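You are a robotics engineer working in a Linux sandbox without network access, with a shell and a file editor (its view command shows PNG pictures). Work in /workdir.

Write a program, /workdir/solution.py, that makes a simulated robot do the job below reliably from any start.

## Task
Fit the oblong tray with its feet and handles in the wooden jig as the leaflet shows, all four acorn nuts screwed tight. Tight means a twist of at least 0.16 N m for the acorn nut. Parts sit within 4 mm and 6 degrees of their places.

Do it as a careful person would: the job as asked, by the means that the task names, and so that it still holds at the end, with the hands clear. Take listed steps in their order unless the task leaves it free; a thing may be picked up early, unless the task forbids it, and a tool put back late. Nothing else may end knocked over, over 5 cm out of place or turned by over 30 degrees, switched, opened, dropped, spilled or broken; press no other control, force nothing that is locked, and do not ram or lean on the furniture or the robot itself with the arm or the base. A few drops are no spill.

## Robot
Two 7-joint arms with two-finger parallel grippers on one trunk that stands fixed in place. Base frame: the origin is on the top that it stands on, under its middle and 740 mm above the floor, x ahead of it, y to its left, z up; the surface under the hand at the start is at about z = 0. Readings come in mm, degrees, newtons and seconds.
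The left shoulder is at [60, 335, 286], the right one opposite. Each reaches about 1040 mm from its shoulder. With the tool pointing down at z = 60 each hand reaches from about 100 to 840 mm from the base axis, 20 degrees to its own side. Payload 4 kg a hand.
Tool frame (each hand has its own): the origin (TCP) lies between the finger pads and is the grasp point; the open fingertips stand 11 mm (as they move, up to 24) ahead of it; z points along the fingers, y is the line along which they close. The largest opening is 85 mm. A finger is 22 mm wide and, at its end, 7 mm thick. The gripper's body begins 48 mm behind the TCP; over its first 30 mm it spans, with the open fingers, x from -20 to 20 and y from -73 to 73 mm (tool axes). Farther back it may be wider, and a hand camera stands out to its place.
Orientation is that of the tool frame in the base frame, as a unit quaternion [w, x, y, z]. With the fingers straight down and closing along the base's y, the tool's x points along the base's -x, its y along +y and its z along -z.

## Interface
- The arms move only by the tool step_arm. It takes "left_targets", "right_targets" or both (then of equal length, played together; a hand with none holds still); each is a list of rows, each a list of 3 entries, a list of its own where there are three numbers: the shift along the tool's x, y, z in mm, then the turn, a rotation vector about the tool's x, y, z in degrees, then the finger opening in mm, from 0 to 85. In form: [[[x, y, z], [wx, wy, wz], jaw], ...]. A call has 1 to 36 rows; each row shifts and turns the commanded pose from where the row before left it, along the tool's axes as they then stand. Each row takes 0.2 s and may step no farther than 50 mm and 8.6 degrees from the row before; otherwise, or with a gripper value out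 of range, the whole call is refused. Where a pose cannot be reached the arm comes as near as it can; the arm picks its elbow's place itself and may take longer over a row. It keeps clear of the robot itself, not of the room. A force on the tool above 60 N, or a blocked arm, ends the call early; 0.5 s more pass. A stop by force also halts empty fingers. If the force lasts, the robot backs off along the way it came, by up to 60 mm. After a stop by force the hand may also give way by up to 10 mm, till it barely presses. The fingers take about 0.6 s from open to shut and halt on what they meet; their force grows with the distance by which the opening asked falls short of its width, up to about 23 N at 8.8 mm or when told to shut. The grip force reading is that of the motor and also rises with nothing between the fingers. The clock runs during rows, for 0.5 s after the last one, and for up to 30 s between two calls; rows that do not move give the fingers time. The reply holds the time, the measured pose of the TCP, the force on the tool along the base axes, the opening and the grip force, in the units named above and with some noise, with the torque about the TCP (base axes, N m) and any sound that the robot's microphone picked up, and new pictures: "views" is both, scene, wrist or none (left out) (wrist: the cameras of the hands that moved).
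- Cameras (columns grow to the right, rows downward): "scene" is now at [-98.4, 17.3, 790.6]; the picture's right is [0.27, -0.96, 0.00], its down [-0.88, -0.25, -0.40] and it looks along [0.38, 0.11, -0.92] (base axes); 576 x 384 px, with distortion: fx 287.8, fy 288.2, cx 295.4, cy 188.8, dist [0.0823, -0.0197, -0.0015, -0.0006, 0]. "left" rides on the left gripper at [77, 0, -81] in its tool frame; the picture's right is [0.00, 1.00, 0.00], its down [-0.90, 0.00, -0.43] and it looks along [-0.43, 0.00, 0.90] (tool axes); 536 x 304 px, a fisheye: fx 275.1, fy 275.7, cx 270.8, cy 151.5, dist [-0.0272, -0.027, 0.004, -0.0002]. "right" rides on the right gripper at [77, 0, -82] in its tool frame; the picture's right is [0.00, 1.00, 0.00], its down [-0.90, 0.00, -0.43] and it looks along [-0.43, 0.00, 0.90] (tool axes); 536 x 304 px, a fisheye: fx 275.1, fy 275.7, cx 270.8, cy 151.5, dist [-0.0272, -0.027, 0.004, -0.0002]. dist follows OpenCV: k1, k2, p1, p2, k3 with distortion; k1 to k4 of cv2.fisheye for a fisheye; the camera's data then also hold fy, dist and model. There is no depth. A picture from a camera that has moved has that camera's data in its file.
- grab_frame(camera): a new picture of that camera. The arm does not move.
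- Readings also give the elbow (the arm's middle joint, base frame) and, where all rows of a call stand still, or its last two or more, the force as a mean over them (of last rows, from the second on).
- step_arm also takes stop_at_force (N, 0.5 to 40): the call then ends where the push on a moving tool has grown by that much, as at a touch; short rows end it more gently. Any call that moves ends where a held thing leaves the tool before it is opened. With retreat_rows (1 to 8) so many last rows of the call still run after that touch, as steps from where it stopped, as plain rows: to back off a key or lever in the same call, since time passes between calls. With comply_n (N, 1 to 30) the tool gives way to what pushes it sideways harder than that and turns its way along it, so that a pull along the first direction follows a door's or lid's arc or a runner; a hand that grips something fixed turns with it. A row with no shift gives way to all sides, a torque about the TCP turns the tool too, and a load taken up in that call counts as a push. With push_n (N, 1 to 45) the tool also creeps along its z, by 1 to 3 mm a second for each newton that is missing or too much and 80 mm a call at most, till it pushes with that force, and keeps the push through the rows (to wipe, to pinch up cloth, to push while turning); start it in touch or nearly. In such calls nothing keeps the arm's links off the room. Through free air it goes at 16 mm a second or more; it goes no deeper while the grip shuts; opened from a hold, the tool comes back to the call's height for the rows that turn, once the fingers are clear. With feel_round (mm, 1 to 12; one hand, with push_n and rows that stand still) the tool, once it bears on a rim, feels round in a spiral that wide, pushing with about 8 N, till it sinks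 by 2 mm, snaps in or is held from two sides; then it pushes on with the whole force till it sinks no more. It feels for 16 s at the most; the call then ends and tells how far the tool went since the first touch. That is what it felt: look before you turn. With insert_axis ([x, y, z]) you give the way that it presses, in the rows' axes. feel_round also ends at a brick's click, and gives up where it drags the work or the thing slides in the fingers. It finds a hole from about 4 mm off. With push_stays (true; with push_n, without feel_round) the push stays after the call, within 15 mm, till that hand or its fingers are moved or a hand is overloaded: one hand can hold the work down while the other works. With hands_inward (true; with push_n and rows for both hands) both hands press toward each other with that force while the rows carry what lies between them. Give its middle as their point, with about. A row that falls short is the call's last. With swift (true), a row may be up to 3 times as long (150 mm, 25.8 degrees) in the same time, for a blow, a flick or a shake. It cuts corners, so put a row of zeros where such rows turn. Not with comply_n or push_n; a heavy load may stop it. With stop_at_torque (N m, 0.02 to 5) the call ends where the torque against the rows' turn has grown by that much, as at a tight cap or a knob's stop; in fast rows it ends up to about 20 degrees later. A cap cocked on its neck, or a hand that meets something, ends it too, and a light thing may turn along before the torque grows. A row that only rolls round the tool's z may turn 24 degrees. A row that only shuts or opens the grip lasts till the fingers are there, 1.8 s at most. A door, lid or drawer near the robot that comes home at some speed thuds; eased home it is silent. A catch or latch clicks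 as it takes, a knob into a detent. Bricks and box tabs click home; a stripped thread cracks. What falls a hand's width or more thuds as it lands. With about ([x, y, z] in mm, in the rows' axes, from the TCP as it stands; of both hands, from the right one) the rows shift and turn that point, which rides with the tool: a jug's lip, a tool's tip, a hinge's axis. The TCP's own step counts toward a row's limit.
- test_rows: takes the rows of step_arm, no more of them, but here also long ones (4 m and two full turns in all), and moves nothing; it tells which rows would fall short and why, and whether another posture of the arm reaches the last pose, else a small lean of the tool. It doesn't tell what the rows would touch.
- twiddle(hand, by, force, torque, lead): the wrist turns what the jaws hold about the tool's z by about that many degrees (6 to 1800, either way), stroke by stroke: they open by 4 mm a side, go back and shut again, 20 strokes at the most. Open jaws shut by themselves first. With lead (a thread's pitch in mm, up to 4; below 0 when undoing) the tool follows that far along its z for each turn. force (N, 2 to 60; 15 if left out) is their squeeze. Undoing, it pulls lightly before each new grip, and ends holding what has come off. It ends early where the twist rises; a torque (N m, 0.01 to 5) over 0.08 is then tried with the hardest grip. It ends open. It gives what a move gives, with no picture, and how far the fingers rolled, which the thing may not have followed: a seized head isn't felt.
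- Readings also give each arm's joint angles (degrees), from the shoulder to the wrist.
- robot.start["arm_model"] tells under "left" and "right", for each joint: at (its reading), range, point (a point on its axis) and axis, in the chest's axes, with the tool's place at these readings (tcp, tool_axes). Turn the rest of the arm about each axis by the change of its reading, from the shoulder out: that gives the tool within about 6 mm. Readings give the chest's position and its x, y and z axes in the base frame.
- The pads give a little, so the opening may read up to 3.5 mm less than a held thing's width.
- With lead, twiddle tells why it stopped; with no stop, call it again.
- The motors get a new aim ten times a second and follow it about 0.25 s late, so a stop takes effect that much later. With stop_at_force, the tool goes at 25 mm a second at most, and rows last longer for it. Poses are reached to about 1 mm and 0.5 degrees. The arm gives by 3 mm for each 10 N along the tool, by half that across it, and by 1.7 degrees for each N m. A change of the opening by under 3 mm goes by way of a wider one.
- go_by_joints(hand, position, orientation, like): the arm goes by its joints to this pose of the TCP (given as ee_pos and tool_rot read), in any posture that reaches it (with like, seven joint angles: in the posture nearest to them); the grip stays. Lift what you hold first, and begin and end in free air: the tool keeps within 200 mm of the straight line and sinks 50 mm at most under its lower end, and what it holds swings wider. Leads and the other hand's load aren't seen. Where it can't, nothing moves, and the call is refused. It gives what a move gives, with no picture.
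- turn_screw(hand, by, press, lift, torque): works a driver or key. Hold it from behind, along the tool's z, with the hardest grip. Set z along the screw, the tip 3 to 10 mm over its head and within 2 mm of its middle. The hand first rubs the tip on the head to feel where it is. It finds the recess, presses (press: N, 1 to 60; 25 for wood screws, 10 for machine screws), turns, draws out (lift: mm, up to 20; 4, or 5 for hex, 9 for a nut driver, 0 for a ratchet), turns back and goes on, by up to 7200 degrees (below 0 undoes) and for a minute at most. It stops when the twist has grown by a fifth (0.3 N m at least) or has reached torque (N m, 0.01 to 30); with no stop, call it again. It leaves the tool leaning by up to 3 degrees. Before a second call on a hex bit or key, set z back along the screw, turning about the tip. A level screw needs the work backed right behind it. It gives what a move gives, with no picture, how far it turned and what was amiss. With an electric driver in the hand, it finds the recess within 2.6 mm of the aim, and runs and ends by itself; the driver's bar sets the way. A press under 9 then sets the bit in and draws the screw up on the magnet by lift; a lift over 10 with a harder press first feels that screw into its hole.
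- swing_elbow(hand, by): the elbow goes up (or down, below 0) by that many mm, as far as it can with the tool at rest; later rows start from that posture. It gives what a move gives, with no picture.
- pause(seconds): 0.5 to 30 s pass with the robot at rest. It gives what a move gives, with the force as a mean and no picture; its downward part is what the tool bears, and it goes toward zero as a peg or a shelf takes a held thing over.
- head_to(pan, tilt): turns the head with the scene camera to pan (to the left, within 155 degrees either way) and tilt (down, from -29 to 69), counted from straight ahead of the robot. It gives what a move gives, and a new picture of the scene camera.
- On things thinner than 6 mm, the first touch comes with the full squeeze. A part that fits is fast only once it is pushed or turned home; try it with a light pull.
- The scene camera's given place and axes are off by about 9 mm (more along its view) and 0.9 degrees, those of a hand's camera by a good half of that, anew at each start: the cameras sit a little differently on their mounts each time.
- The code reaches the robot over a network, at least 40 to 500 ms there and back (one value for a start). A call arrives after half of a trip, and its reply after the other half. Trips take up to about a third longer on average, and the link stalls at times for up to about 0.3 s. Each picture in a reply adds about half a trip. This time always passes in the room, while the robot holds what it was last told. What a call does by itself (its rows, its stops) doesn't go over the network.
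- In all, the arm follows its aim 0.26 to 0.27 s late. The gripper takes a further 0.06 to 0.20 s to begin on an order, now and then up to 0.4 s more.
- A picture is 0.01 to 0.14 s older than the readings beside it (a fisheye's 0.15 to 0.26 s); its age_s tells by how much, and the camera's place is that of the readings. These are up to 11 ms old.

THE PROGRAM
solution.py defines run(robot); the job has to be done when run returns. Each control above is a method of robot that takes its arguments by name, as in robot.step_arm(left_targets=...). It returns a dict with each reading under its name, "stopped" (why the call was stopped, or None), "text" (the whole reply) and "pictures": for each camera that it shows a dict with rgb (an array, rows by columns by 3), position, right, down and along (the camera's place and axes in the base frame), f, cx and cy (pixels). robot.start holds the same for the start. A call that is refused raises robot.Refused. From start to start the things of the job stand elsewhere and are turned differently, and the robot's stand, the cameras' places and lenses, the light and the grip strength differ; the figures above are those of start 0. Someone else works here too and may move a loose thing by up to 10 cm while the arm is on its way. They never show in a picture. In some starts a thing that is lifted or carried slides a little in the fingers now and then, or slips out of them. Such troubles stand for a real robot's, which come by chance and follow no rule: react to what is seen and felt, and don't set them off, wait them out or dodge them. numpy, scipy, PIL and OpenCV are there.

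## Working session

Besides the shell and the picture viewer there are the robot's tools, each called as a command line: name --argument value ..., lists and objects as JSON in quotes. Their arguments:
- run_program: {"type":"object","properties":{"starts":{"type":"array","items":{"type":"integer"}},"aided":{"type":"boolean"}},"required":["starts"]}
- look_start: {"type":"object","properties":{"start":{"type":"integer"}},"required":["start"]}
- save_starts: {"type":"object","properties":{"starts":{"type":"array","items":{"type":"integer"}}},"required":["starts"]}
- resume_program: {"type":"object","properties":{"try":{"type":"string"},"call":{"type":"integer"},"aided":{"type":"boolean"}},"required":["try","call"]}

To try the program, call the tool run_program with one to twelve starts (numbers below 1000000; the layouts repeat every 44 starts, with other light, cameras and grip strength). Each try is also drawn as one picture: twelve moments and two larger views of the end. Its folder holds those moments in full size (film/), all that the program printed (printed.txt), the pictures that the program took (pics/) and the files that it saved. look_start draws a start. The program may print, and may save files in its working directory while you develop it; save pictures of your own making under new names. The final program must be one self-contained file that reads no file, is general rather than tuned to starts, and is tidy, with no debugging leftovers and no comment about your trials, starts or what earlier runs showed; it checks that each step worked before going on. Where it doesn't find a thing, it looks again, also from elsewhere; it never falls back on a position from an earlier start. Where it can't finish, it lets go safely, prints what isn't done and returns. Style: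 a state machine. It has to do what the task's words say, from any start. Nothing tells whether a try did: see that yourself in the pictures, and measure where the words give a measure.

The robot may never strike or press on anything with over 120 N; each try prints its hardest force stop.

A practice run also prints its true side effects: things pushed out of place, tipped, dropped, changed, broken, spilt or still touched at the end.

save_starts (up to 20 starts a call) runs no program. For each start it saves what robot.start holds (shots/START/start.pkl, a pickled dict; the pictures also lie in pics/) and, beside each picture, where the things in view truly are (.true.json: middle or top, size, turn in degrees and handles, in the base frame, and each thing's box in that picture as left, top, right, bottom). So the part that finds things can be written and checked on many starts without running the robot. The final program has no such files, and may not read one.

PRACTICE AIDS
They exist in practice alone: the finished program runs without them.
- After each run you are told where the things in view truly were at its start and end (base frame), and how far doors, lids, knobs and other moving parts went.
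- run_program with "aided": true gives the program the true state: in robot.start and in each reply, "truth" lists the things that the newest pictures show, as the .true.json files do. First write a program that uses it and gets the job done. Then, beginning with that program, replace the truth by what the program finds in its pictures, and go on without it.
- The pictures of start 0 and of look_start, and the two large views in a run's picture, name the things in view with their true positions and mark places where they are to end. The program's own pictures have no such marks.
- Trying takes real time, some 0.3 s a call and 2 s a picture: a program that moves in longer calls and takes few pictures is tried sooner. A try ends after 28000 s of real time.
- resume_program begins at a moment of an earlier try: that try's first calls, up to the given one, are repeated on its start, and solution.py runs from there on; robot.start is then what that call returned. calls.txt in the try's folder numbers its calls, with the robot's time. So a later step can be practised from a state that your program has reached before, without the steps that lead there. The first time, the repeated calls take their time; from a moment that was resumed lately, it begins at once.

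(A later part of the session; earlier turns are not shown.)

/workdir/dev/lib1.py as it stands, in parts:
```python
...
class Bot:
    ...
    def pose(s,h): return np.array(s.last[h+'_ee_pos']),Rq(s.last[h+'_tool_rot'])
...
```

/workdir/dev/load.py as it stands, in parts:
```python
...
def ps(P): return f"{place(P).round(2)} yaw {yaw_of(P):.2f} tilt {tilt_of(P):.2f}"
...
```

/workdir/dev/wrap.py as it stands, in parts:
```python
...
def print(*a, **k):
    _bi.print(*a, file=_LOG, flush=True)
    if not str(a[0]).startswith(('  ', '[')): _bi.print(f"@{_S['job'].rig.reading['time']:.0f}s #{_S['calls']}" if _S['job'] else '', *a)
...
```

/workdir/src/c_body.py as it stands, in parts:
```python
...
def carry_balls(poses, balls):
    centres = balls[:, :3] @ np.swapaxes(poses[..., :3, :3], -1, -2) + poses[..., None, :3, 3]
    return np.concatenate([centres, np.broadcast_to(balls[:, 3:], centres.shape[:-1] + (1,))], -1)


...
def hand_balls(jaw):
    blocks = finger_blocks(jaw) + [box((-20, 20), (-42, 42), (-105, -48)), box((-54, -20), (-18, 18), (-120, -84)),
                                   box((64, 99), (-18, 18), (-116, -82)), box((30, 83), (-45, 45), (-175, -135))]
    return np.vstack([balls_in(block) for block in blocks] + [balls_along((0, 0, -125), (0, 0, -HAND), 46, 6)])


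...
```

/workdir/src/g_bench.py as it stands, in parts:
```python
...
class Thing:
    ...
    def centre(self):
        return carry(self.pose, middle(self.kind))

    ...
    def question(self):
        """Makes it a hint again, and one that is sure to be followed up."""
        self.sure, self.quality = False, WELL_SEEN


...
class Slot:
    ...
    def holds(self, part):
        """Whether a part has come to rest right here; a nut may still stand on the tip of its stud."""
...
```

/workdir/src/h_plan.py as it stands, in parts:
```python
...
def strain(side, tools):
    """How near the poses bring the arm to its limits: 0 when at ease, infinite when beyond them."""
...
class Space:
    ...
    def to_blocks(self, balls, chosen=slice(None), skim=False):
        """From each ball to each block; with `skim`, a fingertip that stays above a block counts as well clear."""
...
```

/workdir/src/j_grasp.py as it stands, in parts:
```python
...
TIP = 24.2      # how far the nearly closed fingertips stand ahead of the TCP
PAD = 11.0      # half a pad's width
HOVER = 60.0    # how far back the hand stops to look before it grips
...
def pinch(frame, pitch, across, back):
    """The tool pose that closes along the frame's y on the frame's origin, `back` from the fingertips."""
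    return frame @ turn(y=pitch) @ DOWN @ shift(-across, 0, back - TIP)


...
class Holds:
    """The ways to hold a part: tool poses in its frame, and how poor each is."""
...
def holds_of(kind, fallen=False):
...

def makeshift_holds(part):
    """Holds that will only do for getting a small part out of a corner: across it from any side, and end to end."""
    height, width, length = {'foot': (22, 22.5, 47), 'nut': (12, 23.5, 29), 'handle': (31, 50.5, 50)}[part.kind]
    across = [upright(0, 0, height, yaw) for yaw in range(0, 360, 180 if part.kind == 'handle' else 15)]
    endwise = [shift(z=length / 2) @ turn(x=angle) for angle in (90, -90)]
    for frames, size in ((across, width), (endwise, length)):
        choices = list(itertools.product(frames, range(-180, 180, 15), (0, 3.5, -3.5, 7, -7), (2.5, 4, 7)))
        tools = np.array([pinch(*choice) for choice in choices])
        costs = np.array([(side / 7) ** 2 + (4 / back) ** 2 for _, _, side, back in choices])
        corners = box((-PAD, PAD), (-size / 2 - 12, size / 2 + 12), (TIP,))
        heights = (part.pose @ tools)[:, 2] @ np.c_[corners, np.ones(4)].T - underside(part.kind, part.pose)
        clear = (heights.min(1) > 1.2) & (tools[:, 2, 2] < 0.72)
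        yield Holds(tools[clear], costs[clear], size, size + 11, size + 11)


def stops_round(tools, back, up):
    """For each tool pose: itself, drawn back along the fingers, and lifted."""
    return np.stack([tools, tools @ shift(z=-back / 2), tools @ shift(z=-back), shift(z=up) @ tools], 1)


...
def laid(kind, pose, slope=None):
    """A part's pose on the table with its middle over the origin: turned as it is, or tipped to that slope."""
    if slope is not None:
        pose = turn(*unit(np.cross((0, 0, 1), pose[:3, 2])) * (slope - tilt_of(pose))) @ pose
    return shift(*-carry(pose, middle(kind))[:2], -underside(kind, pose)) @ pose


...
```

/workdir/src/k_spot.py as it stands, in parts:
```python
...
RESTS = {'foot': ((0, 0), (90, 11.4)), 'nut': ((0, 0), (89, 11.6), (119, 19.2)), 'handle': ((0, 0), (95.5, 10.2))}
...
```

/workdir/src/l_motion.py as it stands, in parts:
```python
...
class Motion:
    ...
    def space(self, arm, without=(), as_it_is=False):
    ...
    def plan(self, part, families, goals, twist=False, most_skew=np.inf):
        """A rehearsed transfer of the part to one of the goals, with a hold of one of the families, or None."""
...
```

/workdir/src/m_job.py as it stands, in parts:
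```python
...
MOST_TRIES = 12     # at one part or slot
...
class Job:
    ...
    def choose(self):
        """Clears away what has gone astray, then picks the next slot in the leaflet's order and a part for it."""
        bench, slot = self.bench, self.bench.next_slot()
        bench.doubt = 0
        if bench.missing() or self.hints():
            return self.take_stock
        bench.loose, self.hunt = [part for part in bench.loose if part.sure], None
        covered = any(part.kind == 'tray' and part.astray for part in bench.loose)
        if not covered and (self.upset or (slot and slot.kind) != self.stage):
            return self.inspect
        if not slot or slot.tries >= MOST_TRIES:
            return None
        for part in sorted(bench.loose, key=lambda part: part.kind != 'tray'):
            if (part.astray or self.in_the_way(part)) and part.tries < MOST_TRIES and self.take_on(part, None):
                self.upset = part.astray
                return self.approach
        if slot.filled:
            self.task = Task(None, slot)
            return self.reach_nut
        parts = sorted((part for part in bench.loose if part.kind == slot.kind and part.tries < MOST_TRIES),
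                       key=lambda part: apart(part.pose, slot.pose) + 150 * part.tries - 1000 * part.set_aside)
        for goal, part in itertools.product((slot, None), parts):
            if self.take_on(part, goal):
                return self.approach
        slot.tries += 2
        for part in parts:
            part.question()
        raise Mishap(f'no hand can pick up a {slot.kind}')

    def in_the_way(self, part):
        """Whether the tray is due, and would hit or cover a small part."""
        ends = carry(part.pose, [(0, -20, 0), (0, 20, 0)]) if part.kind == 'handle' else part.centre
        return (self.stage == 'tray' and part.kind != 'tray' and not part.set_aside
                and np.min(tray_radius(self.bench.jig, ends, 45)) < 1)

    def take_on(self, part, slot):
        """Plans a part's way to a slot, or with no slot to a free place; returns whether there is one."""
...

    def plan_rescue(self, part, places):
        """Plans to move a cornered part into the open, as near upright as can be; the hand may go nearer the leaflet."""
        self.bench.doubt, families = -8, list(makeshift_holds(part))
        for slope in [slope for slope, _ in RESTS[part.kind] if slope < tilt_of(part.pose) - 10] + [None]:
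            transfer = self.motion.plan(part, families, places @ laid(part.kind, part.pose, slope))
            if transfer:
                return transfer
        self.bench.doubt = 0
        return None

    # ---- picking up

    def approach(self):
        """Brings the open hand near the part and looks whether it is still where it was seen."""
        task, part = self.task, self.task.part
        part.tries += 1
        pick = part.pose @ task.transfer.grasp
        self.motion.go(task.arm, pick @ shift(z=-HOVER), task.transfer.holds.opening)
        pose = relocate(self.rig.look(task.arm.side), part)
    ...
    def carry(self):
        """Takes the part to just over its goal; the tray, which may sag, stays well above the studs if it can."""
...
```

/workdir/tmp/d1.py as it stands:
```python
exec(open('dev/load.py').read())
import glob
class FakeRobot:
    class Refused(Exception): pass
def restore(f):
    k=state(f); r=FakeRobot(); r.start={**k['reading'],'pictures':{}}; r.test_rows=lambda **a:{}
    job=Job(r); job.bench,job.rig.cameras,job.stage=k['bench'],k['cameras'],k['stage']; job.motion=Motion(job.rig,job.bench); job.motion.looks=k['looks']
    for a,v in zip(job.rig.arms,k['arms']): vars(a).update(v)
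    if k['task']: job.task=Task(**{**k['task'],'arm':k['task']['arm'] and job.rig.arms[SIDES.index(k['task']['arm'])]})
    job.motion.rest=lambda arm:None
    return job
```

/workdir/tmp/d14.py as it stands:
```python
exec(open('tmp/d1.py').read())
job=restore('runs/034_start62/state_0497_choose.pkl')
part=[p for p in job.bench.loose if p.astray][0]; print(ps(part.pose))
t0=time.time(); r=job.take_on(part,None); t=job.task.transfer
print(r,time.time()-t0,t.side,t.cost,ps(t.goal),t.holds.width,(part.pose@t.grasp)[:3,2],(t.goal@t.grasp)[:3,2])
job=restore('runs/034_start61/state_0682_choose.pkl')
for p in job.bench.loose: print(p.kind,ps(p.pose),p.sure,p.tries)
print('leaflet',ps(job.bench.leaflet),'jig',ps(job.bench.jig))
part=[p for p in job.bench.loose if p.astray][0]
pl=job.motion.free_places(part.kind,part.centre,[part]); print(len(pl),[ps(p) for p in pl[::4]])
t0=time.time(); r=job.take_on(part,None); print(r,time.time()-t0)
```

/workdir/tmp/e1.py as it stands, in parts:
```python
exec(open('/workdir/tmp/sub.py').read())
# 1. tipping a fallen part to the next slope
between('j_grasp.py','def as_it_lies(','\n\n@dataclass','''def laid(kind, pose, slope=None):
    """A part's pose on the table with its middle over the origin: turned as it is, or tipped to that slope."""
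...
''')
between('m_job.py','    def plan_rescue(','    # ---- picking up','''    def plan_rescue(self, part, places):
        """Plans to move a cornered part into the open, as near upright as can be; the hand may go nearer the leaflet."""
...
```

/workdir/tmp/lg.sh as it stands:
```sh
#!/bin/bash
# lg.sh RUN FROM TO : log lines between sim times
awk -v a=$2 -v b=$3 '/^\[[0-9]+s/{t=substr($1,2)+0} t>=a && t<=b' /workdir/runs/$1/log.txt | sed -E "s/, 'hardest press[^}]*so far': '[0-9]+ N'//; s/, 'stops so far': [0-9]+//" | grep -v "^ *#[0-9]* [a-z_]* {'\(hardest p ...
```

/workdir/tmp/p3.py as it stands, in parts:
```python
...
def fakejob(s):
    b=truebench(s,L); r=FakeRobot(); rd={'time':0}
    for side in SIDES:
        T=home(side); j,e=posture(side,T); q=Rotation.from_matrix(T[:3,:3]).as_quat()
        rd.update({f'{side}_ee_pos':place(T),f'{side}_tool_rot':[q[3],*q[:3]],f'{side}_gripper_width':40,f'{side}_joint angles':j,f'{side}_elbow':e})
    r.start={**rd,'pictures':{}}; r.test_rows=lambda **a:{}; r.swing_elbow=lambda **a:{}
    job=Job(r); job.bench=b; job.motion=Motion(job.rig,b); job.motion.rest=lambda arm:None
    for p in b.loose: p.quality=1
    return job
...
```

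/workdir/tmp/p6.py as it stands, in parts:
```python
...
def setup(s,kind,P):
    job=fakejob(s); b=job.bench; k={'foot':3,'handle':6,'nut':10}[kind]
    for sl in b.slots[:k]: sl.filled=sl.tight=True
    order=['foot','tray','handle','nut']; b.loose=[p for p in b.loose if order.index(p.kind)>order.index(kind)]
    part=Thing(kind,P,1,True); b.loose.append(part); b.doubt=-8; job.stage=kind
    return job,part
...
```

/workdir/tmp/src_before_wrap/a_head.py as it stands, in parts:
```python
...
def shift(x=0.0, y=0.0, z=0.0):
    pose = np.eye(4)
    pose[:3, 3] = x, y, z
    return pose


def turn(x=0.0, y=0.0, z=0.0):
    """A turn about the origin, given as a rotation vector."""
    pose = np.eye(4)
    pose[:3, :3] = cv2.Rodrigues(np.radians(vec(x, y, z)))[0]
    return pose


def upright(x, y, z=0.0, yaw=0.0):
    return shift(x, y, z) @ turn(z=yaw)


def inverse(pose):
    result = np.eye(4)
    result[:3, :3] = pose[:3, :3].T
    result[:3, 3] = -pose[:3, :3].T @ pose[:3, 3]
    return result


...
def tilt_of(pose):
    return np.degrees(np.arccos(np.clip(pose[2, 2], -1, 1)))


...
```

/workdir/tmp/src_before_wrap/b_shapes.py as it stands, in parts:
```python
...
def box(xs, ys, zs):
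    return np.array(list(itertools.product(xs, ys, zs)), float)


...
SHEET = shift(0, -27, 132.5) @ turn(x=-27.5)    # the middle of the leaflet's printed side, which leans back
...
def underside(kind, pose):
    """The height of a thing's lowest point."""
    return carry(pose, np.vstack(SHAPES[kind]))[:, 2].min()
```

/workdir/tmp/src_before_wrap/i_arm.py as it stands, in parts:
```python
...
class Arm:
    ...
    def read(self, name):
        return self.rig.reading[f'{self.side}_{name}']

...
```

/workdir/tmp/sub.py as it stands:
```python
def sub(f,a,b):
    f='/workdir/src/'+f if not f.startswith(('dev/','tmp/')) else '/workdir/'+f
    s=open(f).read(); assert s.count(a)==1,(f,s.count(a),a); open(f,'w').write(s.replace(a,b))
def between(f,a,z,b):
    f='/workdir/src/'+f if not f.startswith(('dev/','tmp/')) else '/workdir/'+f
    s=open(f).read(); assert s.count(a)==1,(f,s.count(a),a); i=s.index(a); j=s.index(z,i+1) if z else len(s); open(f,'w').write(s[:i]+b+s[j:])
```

```bash
cd /workdir; cat > tmp/d15.py <<'E'
exec(open('tmp/d1.py').read())
job=restore('runs/034_start61/state_0682_choose.pkl'); b=job.bench
part=[p for p in b.loose if p.astray][0]
print('centre',part.centre,'axis',part.pose[:3,2],'in leaflet frame',carry(inverse(b.leaflet),part.centre), 'sheet',carry(inverse(b.leaflet@SHEET),part.centre))
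for doubt in (0,-8,-14):
  b.doubt=doubt
  for arm in job.rig.arms:
    sp=job.motion.space(arm,[part])
    for name,h in [('usual',holds_of('handle',True))]+list(zip(('across','end'),makeshift_holds(part))):
        picks=part.pose@h.tools; up=picks[:,2,2]<-0.45
        if not up.any(): print(name,'none up'); continue
        st=stops_round(picks[up],HOVER,15); s=strain(arm.side,st).max(1); ok=np.isfinite(s)
        room=sp.room(st.reshape(-1,4,4),hand_balls(round(h.opening)),True).reshape(-1,4)
        r=room.min(1); i=np.argmax(np.where(ok,r,-999))
        d=sp.to_blocks(carry_balls(st[i],hand_balls(round(h.opening))),skim=True)
        print(doubt,arm.side,name,len(picks),up.sum(),ok.sum(),'best room',room[i],'z',picks[up][i][:3,2],'block',np.unravel_index(d.argmin(),d.shape), 'max any',r.max().round(1))
E
python3 tmp/d15.py; ls runs/034_start61/look_1[0-2]*| head -40 | tr '\n' ' '; bash tmp/lg.sh 034_start61 1191 1227 200
```

```text
centre [ 482.91 -211.02    7.87] axis [ 0.89 -0.44 -0.1 ] in leaflet frame [ 192.22 -117.5     7.87] sheet [ 192.22  -22.73 -152.34]
0 left usual 20 10 0 best room [-48. -48. -48. -48.] z [-0.78  0.38 -0.49] block (np.int64(0), np.int64(65), np.int64(1)) max any -12.3
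0 left across 282 60 26 best room [-3.92  4.8  23.04 -3.92] z [ 0.57 -0.28 -0.77] block (np.int64(0), np.int64(0), np.int64(2)) max any -3.9
0 left end 188 10 0 best room [-12.88 -12.32  -2.63 -12.65] z [-0.09  0.04 -1.  ] block (np.int64(0), np.int64(41), np.int64(2)) max any -12.9
0 right usual 20 10 8 best room [-12.32  -3.92   2.67  -7.48] z [-0.09  0.04 -1.  ] block (np.int64(0), np.int64(33), np.int64(2)) max any -12.3
0 right across 282 60 58 best room [-3.92  4.8  23.04 -3.92] z [ 0.57 -0.28 -0.77] block (np.int64(0), np.int64(0), np.int64(2)) max any -3.9
0 right end 188 10 10 best room [-12.88 -12.32  -2.63 -12.65] z [-0.09  0.04 -1.  ] block (np.int64(0), np.int64(41), np.int64(2)) max any -12.9
-8 left usual 20 10 0 best room [-48. -48. -48. -48.] z [-0.78  0.38 -0.49] block (np.int64(0), np.int64(65), np.int64(1)) max any -6.4
-8 left across 282 60 26 best room [-3.92  4.8  23.04  0.25] z [ 0.57 -0.28 -0.77] block (np.int64(0), np.int64(2), np.int64(2)) max any -3.9
-8 left end 188 10 0 best room [-12.32  -6.21   5.38 -10.86] z [-0.09  0.04 -1.  ] block (np.int64(0), np.int64(35), np.int64(2)) max any -8.7
-8 right usual 20 10 8 best room [-6.4  -0.91 10.67 -3.92] z [-0.09  0.04 -1.  ] block (np.int64(0), np.int64(33), np.int64(2)) max any -6.4
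-8 right across 282 60 58 best room [-3.92  4.8  23.04  0.25] z [ 0.57 -0.28 -0.77] block (np.int64(0), np.int64(2), np.int64(2)) max any -3.9
-8 right end 188 10 10 best room [-8.66 -1.8   9.47 -6.48] z [-0.09  0.04 -1.  ] block (np.int64(0), np.int64(35), np.int64(2)) max any -8.7
-14 left usual 20 10 0 best room [-48. -48. -48. -48.] z [-0.78  0.38 -0.49] block (np.int64(0), np.int64(65), np.int64(1)) max any -3.9
-14 left across 282 60 26 best room [ 1.65 19.07 36.54  8.53] z [ 0.15 -0.07 -0.99] block (np.int64(0), np.int64(2), np.int64(2)) max any 1.6
-14 left end 188 10 0 best room [-8.69  0.79 12.24 -4.04] z [-0.09  0.04 -1.  ] block (np.int64(0), np.int64(35), np.int64(2)) max any -3.9
-14 right usual 20 10 8 best room [-3.92  5.09 16.67  0.44] z [-0.09  0.04 -1.  ] block (np.int64(0), np.int64(1), np.int64(2)) max any -3.9
-14 right across 282 60 58 best room [ 1.65 19.07 36.54  8.53] z [ 0.15 -0.07 -0.99] block (np.int64(0), np.int64(2), np.int64(2)) max any 1.6
-14 right end 188 10 10 best room [-3.92  4.52 16.09 -0.14] z [-0.09  0.04 -1.  ] block (np.int64(0), np.int64(10), np.int64(2)) max any -3.9
runs/034_start61/look_100.pkl runs/034_start61/look_101.pkl runs/034_start61/look_102.pkl runs/034_start61/look_103.pkl runs/034_start61/look_104.pkl runs/034_start61/look_105.pkl runs/034_start61/look_106.pkl runs/034_start61/look_107.pkl runs/034_start61/look_108.pkl runs/034_start61/look_109.pkl runs/034_start61/look_110.pkl runs/034_start61/look_111.pkl runs/034_start61/look_112.pkl runs/034_start61/look_113.pkl runs/034_start61/look_114.pkl runs/034_start61/look_115.pkl runs/034_start61/look_116.pkl runs/034_start61/look_117.pkl runs/034_start61/look_118.pkl runs/034_start61/look_119.pkl runs/034_start61/look_120.pkl runs/034_start61/look_121.pkl runs/034_start61/look_122.pkl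 runs/034_start61/look_123.pkl runs/034_start61/look_124.pkl runs/034_start61/look_125.pkl runs/034_start61/look_126.pkl runs/034_start61/look_127.pkl runs/034_start61/look_128.pkl runs/034_start61/look_129.pkl [1191s #659 cpu70] grasp
      fit gripped L123 handle (440.7 -191.4 10.2 y154.0 t95.5) m0.54 s0.87 d[ 0.7 -0.6  0.  -0.   0.   0.3] err[-0.5 1.0 -0.1 y2.0 T96 z-4]
      #666 step_arm {'STOP': 'stopped in row 3 (right hand): the held thing left the tool; the commanded pose is now the measured one'}
the handle has slipped out of the fingers
[1202s #666 cpu70] recover
[1206s #668 cpu70] choose
[1206s #668 cpu70] take_stock
[1206s #668 cpu70] study
      fit at_rest L124 handle (461.2 -200.4 10.2 y153.9 t95.5) m0.69 s0.98 d[ 0.1  0.1  0.   0.  -0.   0. ] err[-0.1 1.0 -0.1 y-0.1 T95 z-4]
      examine L[124, 125] at [ 463. -202.   24.] -> handle (461.2 -200.4 10.2 y153.9 t95.5) q0.70 err[-0.1 1.0 -0.1 y-0.1 T95 z-4]
      spot L124 
      spot L125 
[1220s #677 cpu71] take_stock
      stock tray (288.7 229.9 0.0 y12.0 t0.0) q1.00 sure
      stock handle (312.4 -577.3 0.0 y106.3 t0.0) q0.89 sure
      stock nut (229.2 -341.7 0.0 y5.5 t0.0) q1.00 sure
      stock nut (341.0 -296.6 0.0 y-1.0 t0.0) q1.00 sure
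      stock nut (319.6 -399.3 0.0 y5.3 t0.0) q1.00 sure
      stock nut (185.9 -534.1 0.0 y-1.3 t0.0) q1.00 sure
      stock handle (461.2 -200.4 10.2 y153.9 t95.5) q1.00 sure
[1220s #677 cpu71] choose
[1220s #677 cpu71] inspect
      fit shows L126 foot (228.4 53.0 11.0 y90.1 t0.0) m0.77 s1.00 d[0.  0.4 0.  0.  0.  0.1] err[0.4 1.0 -0.5 y0.1 T0 z11]
      fit shows L126 foot (332.7 52.7 11.0 y90.5 t0.0) m0.87 s1.00 d[0.4 0.1 0.  0.  0.  0.5] err[0.7 0.7 -0.5 y0.5 T0 z11]
      fit shows L126 foot (228.0 -151.5 11.0 y89.5 t0.0) m0.74 s1.00 d[-0.3 -0.1  0.   0.   0.  -0.5] err[0.0 0.5 -0.5 y-0.5 T0 z11]
      fit shows L126 foot (332.0 -152.1 11.0 y89.9 t0.0) m0.62 s0.69 d[-0.3 -0.8  0.   0.   0.  -0.1] err[0.0 -0.1 -0.5 y-0.1 T0 z11]
      spot L126 
[1227s #682 cpu71] choose
      plan handle (461.2 -200.4 10.2 y153.9 t95.5) q1.00 -> None: NONE
      plan tray (288.7 229.9 0.0 y12.0 t0.0) q1.00 -> tray: left cost 3.7 skew 0.2 goal (280.3 -49.4 43.0 y-90.0 t0.0)
```

```bash
cd /workdir; python3 - <<'E'
exec(open('/workdir/tmp/sub.py').read())
between('m_job.py','    def plan_rescue(','    # ---- picking up','''    def plan_rescue(self, part, places):
        """Plans to move a cornered part into the open, as near upright as can be, if need be close by the leaflet."""
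        families = list(makeshift_holds(part))
        slopes = [slope for slope, _ in RESTS[part.kind] if slope < tilt_of(part.pose) - 10] + [None]
        for self.bench.doubt, slope in itertools.product((-8, -16), slopes):
            transfer = self.motion.plan(part, families, places @ laid(part.kind, part.pose, slope))
            if transfer:
                return transfer
        self.bench.doubt = 0
        return None

''')
sub('j_grasp.py','''    for frames, size in ((across, width), (endwise, length)):
''','''    for frames, size in ((across, width), (endwise, length))[:1 if part.kind == 'handle' else 2]:
''')
E
python3 tmp/d14.py | tail -1;  awk '/^\[[0-9]+s/{t=$1" "$2} /plan |HARNESS|^[a-z]|examine/{print t,$0}' runs/034_start29/log.txt | cut -c1-200 | sed -n 8,70p
```

```text
32 ['[ 432. -328.    0.] yaw 0.00 tilt 0.00', '[ 528. -328.    0.] yaw 90.00 tilt 0.00', '[ 464. -392.    0.] yaw 90.00 tilt 0.00', '[ 464. -392.    0.] yaw -90.00 tilt 0.00', '[528. 312.   0.] yaw 45.00 tilt 0.00', '[528. 312.   0.] yaw -90.00 tilt 0.00', '[ 624. -328.    0.] yaw -90.00 tilt 0.00', '[ 400. -456.    0.] yaw 0.00 tilt 0.00']
[284s #203       plan foot (125.0 69.5 0.0 y2.6 t0.0) q0.80 -> foot 4: right cost 0.8 skew 0.2 goal (701.5 71.0 11.0 y-180.0 t0.0)
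[356s #248       plan tray (889.0 81.9 0.0 y116.2 t0.0) q1.00 -> tray: left cost 4.4 skew 0.0 goal (599.5 19.0 43.0 y0.0 t0.0)
[439s #290       plan handle (374.7 -106.9 0.0 y94.3 t0.0) q0.70 -> handle 1: left cost 0.3 skew 0.0 goal (497.5 19.0 46.0 y-180.0 t0.0)
[478s #318       plan handle (245.0 -89.0 0.0 y39.4 t0.0) q0.62 -> handle 2: left cost 0.6 skew 0.1 goal (701.5 19.0 46.0 y-180.0 t0.0)
[493s #330 HARNESS drop handle at (621.8 -38.7 115.0 y157.9 t0.4) row 19/23 width 0.1
[493s #330 the handle has slipped out of the fingers
[502s #335       examine L[59, 60] at [621. -38.  70.] -> handle (616.6 -33.9 57.8 y155.7 t11.7) q0.62 err[-1.8 -1.0 -0.4 y0.7 T12 z45]
[527s #348 HARNESS rescue handle (616.6 -33.9 57.8 y155.7 t11.7) w50.5 cost 1.4 z [ 0.  -0.2 -1. ] goal (364.8 -235.8 11.2 y110.7 t11.7)
[546s #361 the handle has slipped out of the fingers
[548s #363       examine L[64, 65] at [ 499. -149.   24.] -> NONE
[548s #363       examine L[64, 65, 66] at [ 499. -149.   24.] -> NONE
[570s #377       examine L[67, 68] at [623. -28.  70.] -> NONE
[570s #377       examine L[67, 68, 69] at [623. -28.  70.] -> handle (610.0 -38.5 57.8 y153.8 t10.2) q0.51 err[-0.9 -2.2 -1.2 y-1.2 T12 z45]
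[596s #395 HARNESS rescue handle (610.0 -38.5 57.8 y153.8 t10.2) w50.5 cost 1.1 z [ 0.2 -0.3 -0.9] goal (370.9 276.8 10.2 y-161.2 t10.2)
[626s #416       examine L[74, 75] at [368. 279.  36.] -> handle (367.0 285.3 0.0 y18.5 t0.0) q0.56 err[-0.0 -0.7 -0.7 y-0.5 T0 z0]
[667s #437       plan handle (367.0 285.3 0.0 y18.5 t0.0) q1.00 -> handle 2: right cost 0.5 skew 0.3 goal (701.5 19.0 46.0 y0.0 t0.0)
[713s #471       plan nut (542.9 167.7 0.0 y-0.5 t0.0) q0.97 -> nut 1: left cost 0.5 skew 0.2 goal (497.5 -33.0 56.0 y-120.0 t0.0)
[872s #519       plan nut (277.4 129.2 0.0 y2.0 t0.0) q1.06 -> nut 2: left cost 0.8 skew 0.2 goal (497.5 71.0 56.0 y0.0 t0.0)
[890s #532 HARNESS drop nut at (461.2 77.0 115.1 y0.4 t0.2) row 8/10 width 0.0
[890s #532 the nut has slipped out of the fingers
[896s #537       examine L[89, 90] at [461.  77.  14.] -> NONE
[896s #537       examine L[89, 90, 91] at [461.  77.  14.] -> NONE
[918s #552       examine L[92, 93] at [478.  59.  60.] -> nut (490.8 58.0 57.6 y172.6 t89.0) q0.55 err[-4.6 -0.1 -2.1 y-0.0 T100 z46]
[918s #552       examine L[92, 93, 94] at [478.  59.  60.] -> nut (484.4 53.7 49.1 y126.2 t50.0) q0.58 err[-5.6 0.2 -1.6 y0.0 T100 z46]
[934s #564       plan nut (484.4 53.7 49.1 y126.2 t50.0) q1.00 -> None: NONE
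[934s #564       plan nut (484.4 53.7 49.1 y126.2 t50.0) q1.00 -> nut 2: NONE
[934s #564 HARNESS rescue nut (277.0 6.1 0.0 y-1.3 t0.0) w23.5 cost 0.4 z [-0.1 -0.2 -1. ] goal (272.0 24.0 0.0 y-1.3 t0.0)
[966s #584       examine L[98, 99] at [272.  25.  14.] -> nut (271.1 24.3 0.0 y-1.7 t0.0) q0.98 err[-0.9 -0.7 -0.5 y-0.0 T0 z0]
[966s #584       examine L[98, 99, 100] at [272.  25.  14.] -> nut (271.2 24.3 0.0 y-2.0 t0.0) q0.99 err[-0.8 -0.7 -0.5 y-0.0 T0 z0]
[979s #596       plan nut (484.4 53.7 49.1 y126.2 t50.0) q1.00 -> None: NONE
[979s #596       plan nut (271.2 24.3 0.0 y-2.0 t0.0) q1.00 -> nut 2: right cost 3.6 skew 0.9 goal (497.5 71.0 56.0 y0.0 t0.0)
[1015s #619       plan nut (484.4 53.7 49.1 y126.2 t50.0) q1.00 -> None: NONE
[1015s #619 no hand can turn the nut 2
[1015s #619       plan nut (484.4 53.7 49.1 y126.2 t50.0) q1.00 -> None: NONE
[1015s #619 no hand can turn the nut 2
[1015s #619       plan nut (484.4 53.7 49.1 y126.2 t50.0) q1.00 -> None: NONE
[1015s #619 no hand can turn the nut 2
[1015s #619       plan nut (484.4 53.7 49.1 y126.2 t50.0) q1.00 -> None: NONE
[1015s #619 no hand can turn the nut 2
[1015s #619       plan nut (484.4 53.7 49.1 y126.2 t50.0) q1.00 -> None: NONE
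[1015s #619 no hand can turn the nut 2
[1015s #619       plan nut (484.4 53.7 49.1 y126.2 t50.0) q1.00 -> None: NONE
[1015s #619 no hand can turn the nut 2
[1015s #619       plan nut (484.4 53.7 49.1 y126.2 t50.0) q1.00 -> None: NONE
[1015s #619 no hand can turn the nut 2
[1015s #619       plan nut (484.4 53.7 49.1 y126.2 t50.0) q1.00 -> None: NONE
[1015s #619 no hand can turn the nut 2
[1015s #619       plan nut (484.4 53.7 49.1 y126.2 t50.0) q1.00 -> None: NONE
[1015s #619 no hand can turn the nut 2
[1015s #619       plan nut (484.4 53.7 49.1 y126.2 t50.0) q1.00 -> None: NONE
[1015s #619 no hand can turn the nut 2
[1015s #619       plan nut (484.4 53.7 49.1 y126.2 t50.0) q1.00 -> None: NONE
[1015s #619 no hand can turn the nut 2
[1015s #619       plan nut (484.4 53.7 49.1 y126.2 t50.0) q1.00 -> None: NONE
[1015s #619 no hand can turn the nut 2
[1015s #619 not done: nut 2, nut 3, nut 4Traceback (most recent call last):
  File "/workdir/tmp/d14.py", line 11, in <module>
    t0=time.time(); r=job.take_on(part,None); print(r,time.time()-t0)
                      ~~~~~~~~~~~^^^^^^^^^^^
  File "/workdir/src/m_job.py", line 251, in take_on
    transfer = self.plan_rescue(part, places)
  File "/workdir/src/m_job.py", line 266, in plan_rescue
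    transfer = self.motion.plan(part, families, places @ laid(part.kind, part.pose, slope))
  File "/workdir/src/l_motion.py", line 106, in plan
    arm.raise_elbow()
    ~~~~~~~~~~~~~~~^^
  File "/workdir/src/i_arm.py", line 115, in raise_elbow
    self.rig.call('swing_elbow', hand=self.side, by=float(best[2] - self.read('elbow')[2]))
    ~~~~~~~~~~~~~^^^^^^^^^^^^^^^^^^^^^^^^^^^^^^^^^^^^^^^^^^^^^^^^^^^^^^^^^^^^^^^^^^^^^^^^^^
  File "/workdir/src/i_arm.py", line 137, in call
    reply = getattr(self.robot, control)(**arguments)
            ~~~~~~~^^^^^^^^^^^^^^^^^^^^^
AttributeError: 'FakeRobot' object has no attribute 'swing_elbow'
```

```bash
cd /workdir; python3 - <<'E'
exec(open('/workdir/tmp/sub.py').read())
between('j_grasp.py','def makeshift_holds(part):','def stops_round','''def makeshift_holds(part):
    """Holds that will only do for getting a small part out of a corner: across it, end to end, or round a nut anyhow."""
    height, width, length = {'foot': (22, 22.5, 47), 'nut': (12, 23.5, 29), 'handle': (31, 50.5, 50)}[part.kind]
    across = [upright(0, 0, height, yaw) for yaw in range(0, 360, 180 if part.kind == 'handle' else 15)]
    endwise = [shift(z=length / 2) @ turn(x=angle) for angle in (90, -90)]
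    anyhow = [inverse(part.pose) @ upright(*part.centre, yaw) for yaw in range(0, 360, 15)]
    families = (across, width, 0), (endwise, length, 0), (anyhow, (width + length) / 2, 2)
    for frames, size, penalty in families[:{'handle': 1, 'foot': 2, 'nut': 3}[part.kind]]:
        choices = list(itertools.product(frames, range(-180, 180, 15), (0, 3.5, -3.5, 7, -7), (2.5, 4, 7)))
        tools = np.array([pinch(*choice) for choice in choices])
        costs = np.array([(side / 7) ** 2 + (4 / back) ** 2 + penalty for _, _, side, back in choices])
        corners = box((-PAD, PAD), (-size / 2 - 12, size / 2 + 12), (TIP,))
        heights = (part.pose @ tools)[:, 2] @ np.c_[corners, np.ones(4)].T - underside(part.kind, part.pose)
        clear = (heights.min(1) > 1.2) & (tools[:, 2, 2] < 0.72)
        yield Holds(tools[clear], costs[clear], size, size + 11, size + 11)


''')
sub('m_job.py','''            if (part.astray or self.in_the_way(part)) and part.tries < MOST_TRIES and self.take_on(part, None):
                self.upset = part.astray
                return self.approach
''','''            if (part.astray or self.in_the_way(part)) and part.tries < MOST_TRIES:
                if self.take_on(part, None):
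                    self.upset = part.astray
                    return self.approach
                if part.astray and part.tries < MOST_TRIES / 2:     # it may not lie quite as it seemed to
                    part.tries += 1
                    part.question()
                    self.studied = []
                    return self.take_stock
''')
sub('tmp/d1.py',"r.test_rows=lambda **a:{}","r.test_rows=lambda **a:{}; r.swing_elbow=lambda **a:{}")
E
cat > tmp/d14.py <<'E'
exec(open('tmp/d1.py').read())
for f in ('runs/034_start61/state_0682_choose.pkl','runs/034_start29/state_0564_choose.pkl'):
    job=restore(f)
    part=[p for p in job.bench.loose if p.astray][0]; print(ps(part.pose))
    t0=time.time(); r=job.take_on(part,None); t=job.task.transfer
    print(r,time.time()-t0, r and (t.side,t.cost,ps(t.goal),t.holds.width,(part.pose@t.grasp)[:3,2],(part.pose@t.grasp)[:3,1],job.bench.doubt))
E
python3 tmp/d14.py; cat tmp/p7.py
```

```text
[ 461.2  -200.36   10.2 ] yaw 153.86 tilt 95.50
True 0.5663676261901855 ('right', np.float64(3.68999840616275), '[ 616.18 -305.11   10.24] yaw 108.86 tilt 95.50', 50.5, array([-0.09,  0.04, -1.  ]), array([0.44, 0.9 , 0.  ]), -16)
[484.4   53.69  49.12] yaw 126.18 tilt 50.04
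True 5.787881135940552 ('right', np.float64(5.054008686074925), '[368. 152.   0.] yaw 177.34 tilt 0.00', 26.25, array([ 0.48, -0.13, -0.87]), array([-0.26, -0.97, -0.  ]), -8)
src=open('tmp/p6.py').read().split("ENDWISE=")[0]; exec(src)
n=0
for s,kind,P in cases:
    job,part=setup(s,kind,P); job.bench.doubt=0; t0=time.time()
    ok=job.take_on(part,None); n+=ok; o=''
    if ok:
        t=job.task.transfer; pk=part.pose@t.grasp; o=f"{t.side} w{t.holds.width} cost {t.cost:.1f} z {pk[:3,2].round(2)} y {pk[:3,1].round(2)} goal {place(t.goal).round()} doubt {job.bench.doubt}"
    print(s,kind,'fallen' if part.fallen else 'stand','jig',carry(inverse(job.bench.jig),part.centre).round(0),'base',part.centre.round(0),o or '<<<<',f'{time.time()-t0:.1f}s',flush=True)
print(n,len(cases))
```

```bash
cd /workdir; time python3 tmp/p7.py | awk '/<<<</ || NF==2 || /doubt -16/ || /w26/'; sed -n 1,40p tmp/p6.py | cut -c1-220
```

```text
14 handle fallen jig [ 175. -187.    8.] base [514. 173.   8.] <<<< 0.3s
13 nut fallen jig [ -71. -116.   12.] base [530. -93.  12.] left w26.25 cost 3.7 z [-0. -0. -1.] y [-1.  0. -0.] goal [ 406. -181.   12.] doubt -8 9.2s
6 foot fallen jig [170.  57.  14.] base [321. 372.  14.] <<<< 1.3s
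1 handle fallen jig [221. 130.   8.] base [821. 151.   8.] <<<< 0.1s
1 handle fallen jig [254. -70.   8.] base [858. -48.   8.] <<<< 0.1s
4 nut fallen jig [ 115. -114.   12.] base [437.  85.  12.] left w26.25 cost 4.6 z [-0.61 -0.61 -0.5 ] y [-0.71  0.71  0.  ] goal [304.  -8.   0.] doubt -8 10.3s
27 handle fallen jig [ 138. -205.    8.] base [536. 293.   8.] left w50.5 cost 2.6 z [-0.07 -0.05 -1.  ] y [-0.58  0.81 -0.  ] goal [ 380. -214.   10.] doubt -16 0.8s
22 handle fallen jig [236. 159.   8.] base [123. 288.   8.] <<<< 0.3s
12 nut fallen jig [ 76. -71.  58.] base [400.  78.  58.] right w26.25 cost 6.1 z [ 0. -0. -1.] y [-0.5  -0.87 -0.  ] goal [399. 234.  12.] doubt -8 7.0s
8 handle fallen jig [-256.  203.    8.] base [ 848. -182.    8.] <<<< 0.1s
20 handle fallen jig [-180.   -2.    8.] base [734. -26.   8.] <<<< 0.2s
26 nut fallen jig [-166.   98.   12.] base [ 283. -118.   12.] right w26.25 cost 6.4 z [-0.5   0.5  -0.71] y [-0.71 -0.71  0.  ] goal [ 496. -200.    0.] doubt -8 11.9s
61 68
import sys
_a=sys.argv[1:]; sys.argv=sys.argv[:1]
exec(open('tmp/p3.py').read())
cases=[c for i in (1,2) for c in pickle.load(open(f'tmp/p5_{i}.pkl','rb'))]
def setup(s,kind,P):
    job=fakejob(s); b=job.bench; k={'foot':3,'handle':6,'nut':10}[kind]
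    for sl in b.slots[:k]: sl.filled=sl.tight=True
    order=['foot','tray','handle','nut']; b.loose=[p for p in b.loose if order.index(p.kind)>order.index(kind)]
    part=Thing(kind,P,1,True); b.loose.append(part); b.doubt=-8; job.stage=kind
    return job,part
ENDWISE=turn(x=90)
def fam(frames,pitches=range(0,360,15),acr=(0,6,-6),backs=(5,)):
    return np.array([pinch(f@turn(z=flip),p,a,bk) for f in frames for flip in (0,180) for p in pitches for a in acr for bk in backs])
def rnd(h): return [upright(0,0,h,y) for y in range(0,180,15)]
FAM={'nut':{'barrel':(fam(rnd(12)),23.5),'end':(fam([shift(z=14.5)@ENDWISE]),29)},
     'foot':{'barrel':(fam(rnd(16)),22.5),'flange':(fam(rnd(27)),22.5),'end':(fam([shift(z=23.5)@ENDWISE]),47)},
     'handle':{'gripx':(fam([upright(0,0,44.5,90)],range(-90,91,15),backs=(8,20)),12),'tall':(fam([shift(z=25)@ENDWISE]),50),
               'legs':(fam([shift(z=32)],backs=(5,12)),48),
               'plate':(fam([shift(0,y,1.5)@ENDWISE for y in (-45,45)],backs=(10,)),3),
               'gripz':(fam([shift(z=44.5)@ENDWISE],[45,60,75,90,105,120,135,-45,-60,-75,-90,-105,-120,-135],(0,),(3.5,)),12)}}
if __name__=='__main__':
  tot=Counter()
  for s,kind,P in cases:
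    job,part=setup(s,kind,P); out={}
    for name,(tools,w) in FAM[kind].items():
        picks=P@tools; picks=picks[picks[:,2,2]<-0.4]; picks=picks[np.abs(picks[:,2,1])<0.55]; n=0
        for arm in job.rig.arms:
            if not len(picks): continue
            sp=job.motion.space(arm,[part]); hb=hand_balls(round(w+10)); c=sp.cost(stops_round(picks,HOVER,15),hb)
            for i in np.argsort(c)[:min(8,np.isfinite(c).sum())]:
                n+=sp.way_out(picks[i]@shift(z=-HOVER),hb,CLUTTER) is not None
        out[name]=n; tot[kind,name]+=n>0
    tot[kind,'any']+=any(out.values()); tot[kind]+=1
    print(s,kind,'fallen' if part.fallen else 'stand','jig',carry(inverse(job.bench.jig),part.centre).round(0),'base',part.centre.round(0),out,'' if any(out.values()) else '<<<<',flush=True)
  print(tot)
real	3m58.981s
user	3m46.825s
sys	0m9.285s
```

```bash
cd /workdir; cat > tmp/p8.py <<'E'
src=open('tmp/p6.py').read().split("ENDWISE=")[0]; exec(src)
def plate(part):
    frames=[shift(0,y,1.5)@turn(x=a) for y in (50,-50) for a in (90,-90)]
    choices=list(itertools.product(frames, range(-180, 180, 15), (0, 3.5, -3.5, 7, -7), (2.5, 4, 7)))
    tools = np.array([pinch(*choice) for choice in choices]); size=3
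    costs = np.array([(side / 7) ** 2 + (4 / back) ** 2 for _, _, side, back in choices])
    corners = box((-PAD, PAD), (-size / 2 - 12, size / 2 + 12), (TIP,))
    heights = (part.pose @ tools)[:, 2] @ np.c_[corners, np.ones(4)].T - underside(part.kind, part.pose)
    clear = (heights.min(1) > 1.2) & (np.abs(tools[:,1,3])>36)
    return Holds(tools[clear], costs[clear], size, size + 11, size + 11)
_m=makeshift_holds
def makeshift_holds(part): return [*_m(part),plate(part)]
for s,kind,P in cases:
    if kind!='handle': continue
    job,part=setup(s,kind,P); job.bench.doubt=0; t0=time.time()
    ok=job.take_on(part,None); o=''
    if ok:
        t=job.task.transfer; pk=part.pose@t.grasp; o=f"{t.side} w{t.holds.width} cost {t.cost:.1f} z {pk[:3,2].round(2)} doubt {job.bench.doubt} tilt {tilt_of(t.goal):.0f}"
    print(s,'leaf',carry(inverse(job.bench.leaflet),part.centre).round(0),'base',part.centre.round(0),o or '<<<<',flush=True)
E
time python3 tmp/p8.py; cat tmp/p5.py | cut -c1-200
```

```text
25 leaf [-162. -404.    8.] base [746. 130.   8.] left w50.5 cost 1.9 z [ 0.06  0.16 -0.98] doubt -8 tilt 95
14 leaf [-249.  -61.    8.] base [514. 173.   8.] right w3 cost 1.1 z [ 0.06  0.06 -1.  ] doubt -8 tilt 95
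17 leaf [ 174. -187.    8.] base [ 410. -199.    8.] left w3 cost 1.1 z [ 0.08  0.04 -1.  ] doubt -8 tilt 95
27 leaf [  30. -444.   24.] base [210. 158.  24.] right w50.5 cost 0.4 z [ 0.49 -0.08 -0.87] doubt -8 tilt 0
20 leaf [  84. -401.   24.] base [403.  55.  24.] right w50.5 cost 0.5 z [ 0.34 -0.37 -0.87] doubt -8 tilt 0
25 leaf [-182. -419.    8.] base [765. 147.   8.] left w3 cost 1.1 z [-0.07 -0.06 -1.  ] doubt -8 tilt 95
17 leaf [ -48. -437.    8.] base [144.   6.   8.] right w50.5 cost 4.3 z [ 0.09 -0.02 -1.  ] doubt -8 tilt 95
3 leaf [-151. -491.    8.] base [181. 237.   8.] right w3 cost 0.9 z [ 0.05 -0.07 -1.  ] doubt -8 tilt 95
26 leaf [ -86. -324.   54.] base [377. 109.  54.] right w3 cost 0.9 z [-0.06 -0.06 -1.  ] doubt -8 tilt 95
5 leaf [-160. -476.    8.] base [745. 163.   8.] left w3 cost 0.9 z [-0.08 -0.03 -1.  ] doubt -8 tilt 95
1 leaf [-177. -465.    8.] base [821. 151.   8.] left w3 cost 1.5 z [ 0.25  0.11 -0.96] doubt -8 tilt 95
1 leaf [-221. -268.    8.] base [858. -48.   8.] right w3 cost 2.8 z [ 0.65 -0.28 -0.7 ] doubt -8 tilt 95
12 leaf [  52. -467.    8.] base [186. -95.   8.] left w3 cost 1.3 z [-0.05 -0.07 -1.  ] doubt -8 tilt 95
22 leaf [-114. -156.    8.] base [423. 138.   8.] right w50.5 cost 3.1 z [-0.35  0.24 -0.91] doubt -8 tilt 95
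27 leaf [-121. -125.    8.] base [536. 293.   8.] left w3 cost 1.0 z [-0.07 -0.05 -1.  ] doubt -8 tilt 95
22 leaf [-290. -443.    8.] base [123. 288.   8.] left w3 cost 2.9 z [ 0.12  0.49 -0.86] doubt -8 tilt 95
6 leaf [ 235. -103.   24.] base [578.  75.  24.] right w50.5 cost 0.5 z [ 0.25  0.05 -0.97] doubt -8 tilt 0
7 leaf [-120. -186.    8.] base [ 691. -124.    8.] right w3 cost 0.9 z [ 0.08 -0.04 -1.  ] doubt -8 tilt 95
8 leaf [-295. -127.    8.] base [ 848. -182.    8.] right w3 cost 1.5 z [ 0.26  0.07 -0.96] doubt -8 tilt 95
27 leaf [ 214. -109.   24.] base [535. -43.  24.] left w50.5 cost 0.4 z [ 0.68  0.19 -0.71] doubt -8 tilt 0
14 leaf [-166. -478.    8.] base [115.  26.   8.] left w3 cost 1.4 z [ 0.03  0.08 -1.  ] doubt -8 tilt 95
23 leaf [-140. -239.    8.] base [ 781. -114.    8.] right w50.5 cost 1.4 z [ 0.13  0.11 -0.98] doubt -8 tilt 95
27 leaf [-216. -398.    8.] base [269. 401.   8.] right w3 cost 1.7 z [ 0.09  0.01 -1.  ] doubt -8 tilt 95
1 leaf [-220. -251.    8.] base [857. -65.   8.] right w50.5 cost 2.5 z [ 0.48  0.43 -0.77] doubt -8 tilt 95
18 leaf [-207. -157.    8.] base [472. 237.   8.] left w3 cost 3.0 z [-0.42 -0.57 -0.7 ] doubt -8 tilt 95
20 leaf [-248. -326.    8.] base [734. -26.   8.] <<<<
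27 leaf [  50. -457.    8.] base [196. 139.   8.] right w3 cost 1.2 z [-0.07  0.05 -1.  ] doubt -8 tilt 95
7 leaf [-190. -510.    8.] base [778. 195.   8.] left w3 cost 0.9 z [-0.    0.09 -1.  ] doubt -8 tilt 95
8 leaf [   7. -473.    8.] base [558. 174.   8.] left w50.5 cost 2.5 z [-0.51 -0.4  -0.77] doubt -8 tilt 95
2 leaf [ 183. -291.    8.] base [ 411. -133.    8.] left w3 cost 0.9 z [ 0.06 -0.07 -1.  ] doubt -8 tilt 95
14 leaf [  67. -492.    8.] base [ 137. -206.    8.] left w3 cost 0.8 z [ 0.03  0.08 -1.  ] doubt -8 tilt 95
11 leaf [   5. -493.   24.] base [552. 121.  24.] right w50.5 cost 0.6 z [ 0.01  0.26 -0.97] doubt -8 tilt 0
29 leaf [ -98. -145.   24.] base [815. -72.  24.] right w50.5 cost 0.4 z [ 0.49 -0.11 -0.87] doubt -8 tilt 0
26 leaf [   3. -175.   24.] base [531.  28.  24.] left w50.5 cost 0.5 z [ 0.  0. -1.] doubt -8 tilt 0
8 leaf [-288. -211.    8.] base [844. -98.   8.] right w50.5 cost 2.2 z [ 0.4   0.14 -0.91] doubt -8 tilt 95
0 leaf [ 191. -195.    8.] base [529. -61.   8.] left w3 cost 1.2 z [ 0.01 -0.09 -1.  ] doubt -8 tilt 95
import sys
_a=sys.argv[1:]; sys.argv=sys.argv[:1]
exec(open('tmp/p3.py').read())
rng=np.random.default_rng(int(_a[0])); N=int(_a[1])
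def lying(kind):
    if kind=='handle': P=turn(y=rng.choice([-1,1])*95)
    else: P=turn(x=90)
    return as_it_lies(kind,turn(z=rng.uniform(0,360))@P)
bad=0;res=[]
for n in range(N):
    s=int(rng.integers(30)); job=fakejob(s); b=job.bench
    kind=['foot','handle','nut'][n%3]; k={'foot':3,'handle':6,'nut':10}[kind]
    for sl in b.slots[:k]: sl.filled=sl.tight=True
    order=['foot','tray','handle','nut']; b.loose=[p for p in b.loose if order.index(p.kind)>order.index(kind)]
    job.stage=kind
    while True:
        xy=carry(b.jig,(rng.uniform(-260,260),rng.uniform(-210,210),0)); fallen=rng.random()<0.6
        P=shift(*xy)@(lying(kind) if fallen else turn(z=rng.uniform(0,360)))
        pts=carry(P,np.vstack(SHAPES[kind]))
        lv=b.level(pts)
        if lv.min()!=lv.max(): continue
        if lv.max()>40 and tray_radius(b.jig,pts).max()>0.88: continue
        if kind!='foot' and lv.max()<40 and tray_radius(b.jig,pts,0).min()<(1 if kind=='handle' else 0.9): continue
        if b.over_jig(pts).any() and lv.max()==0: continue
        P=shift(z=lv.max())@P; pts=pts+(0,0,lv.max())
        sp=job.motion.space(job.rig.arms[0]); b.doubt=-13; sp=job.motion.space(job.rig.arms[0]); b.doubt=0
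        d=sp.to_blocks(np.c_[pts,np.zeros(len(pts))]).min(0)
        sel=(sp.frames[:,2,3]>0)&~((np.abs(sp.halves[:,0]-135)<.1))&~((np.abs(sp.halves[:,0]-120)<.1))
        if (d[sel]<=0).any() or plan_value(b.top,xy[:2])<20: continue
        break
    part=Thing(kind,P,1,True); b.loose.append(part); slot=b.slots[k]; t0=time.time()
    how='none'
    for b.doubt in (0,-8):
        if not part.astray and job.take_on(part,slot): how=f'slot{b.doubt}'
        elif job.take_on(part,None): how=f'free{b.doubt}'
        else: continue
        break
    L_=carry(inverse(b.leaflet),part.centre)
    print(s,kind,'fallen' if fallen else 'stand ',how,'jig',carry(inverse(b.jig),part.centre).round(0),'leaflet',L_.round(0),'base',part.centre.round(0),f'{time.time()-t0:.1f}s',flush=True)
    if how=='none': res.append((s,kind,P))
pickle.dump(res,open(f'tmp/p5_{_a[0]}.pkl','wb'))
real	1m4.833s
user	1m3.005s
sys	0m1.673s
```

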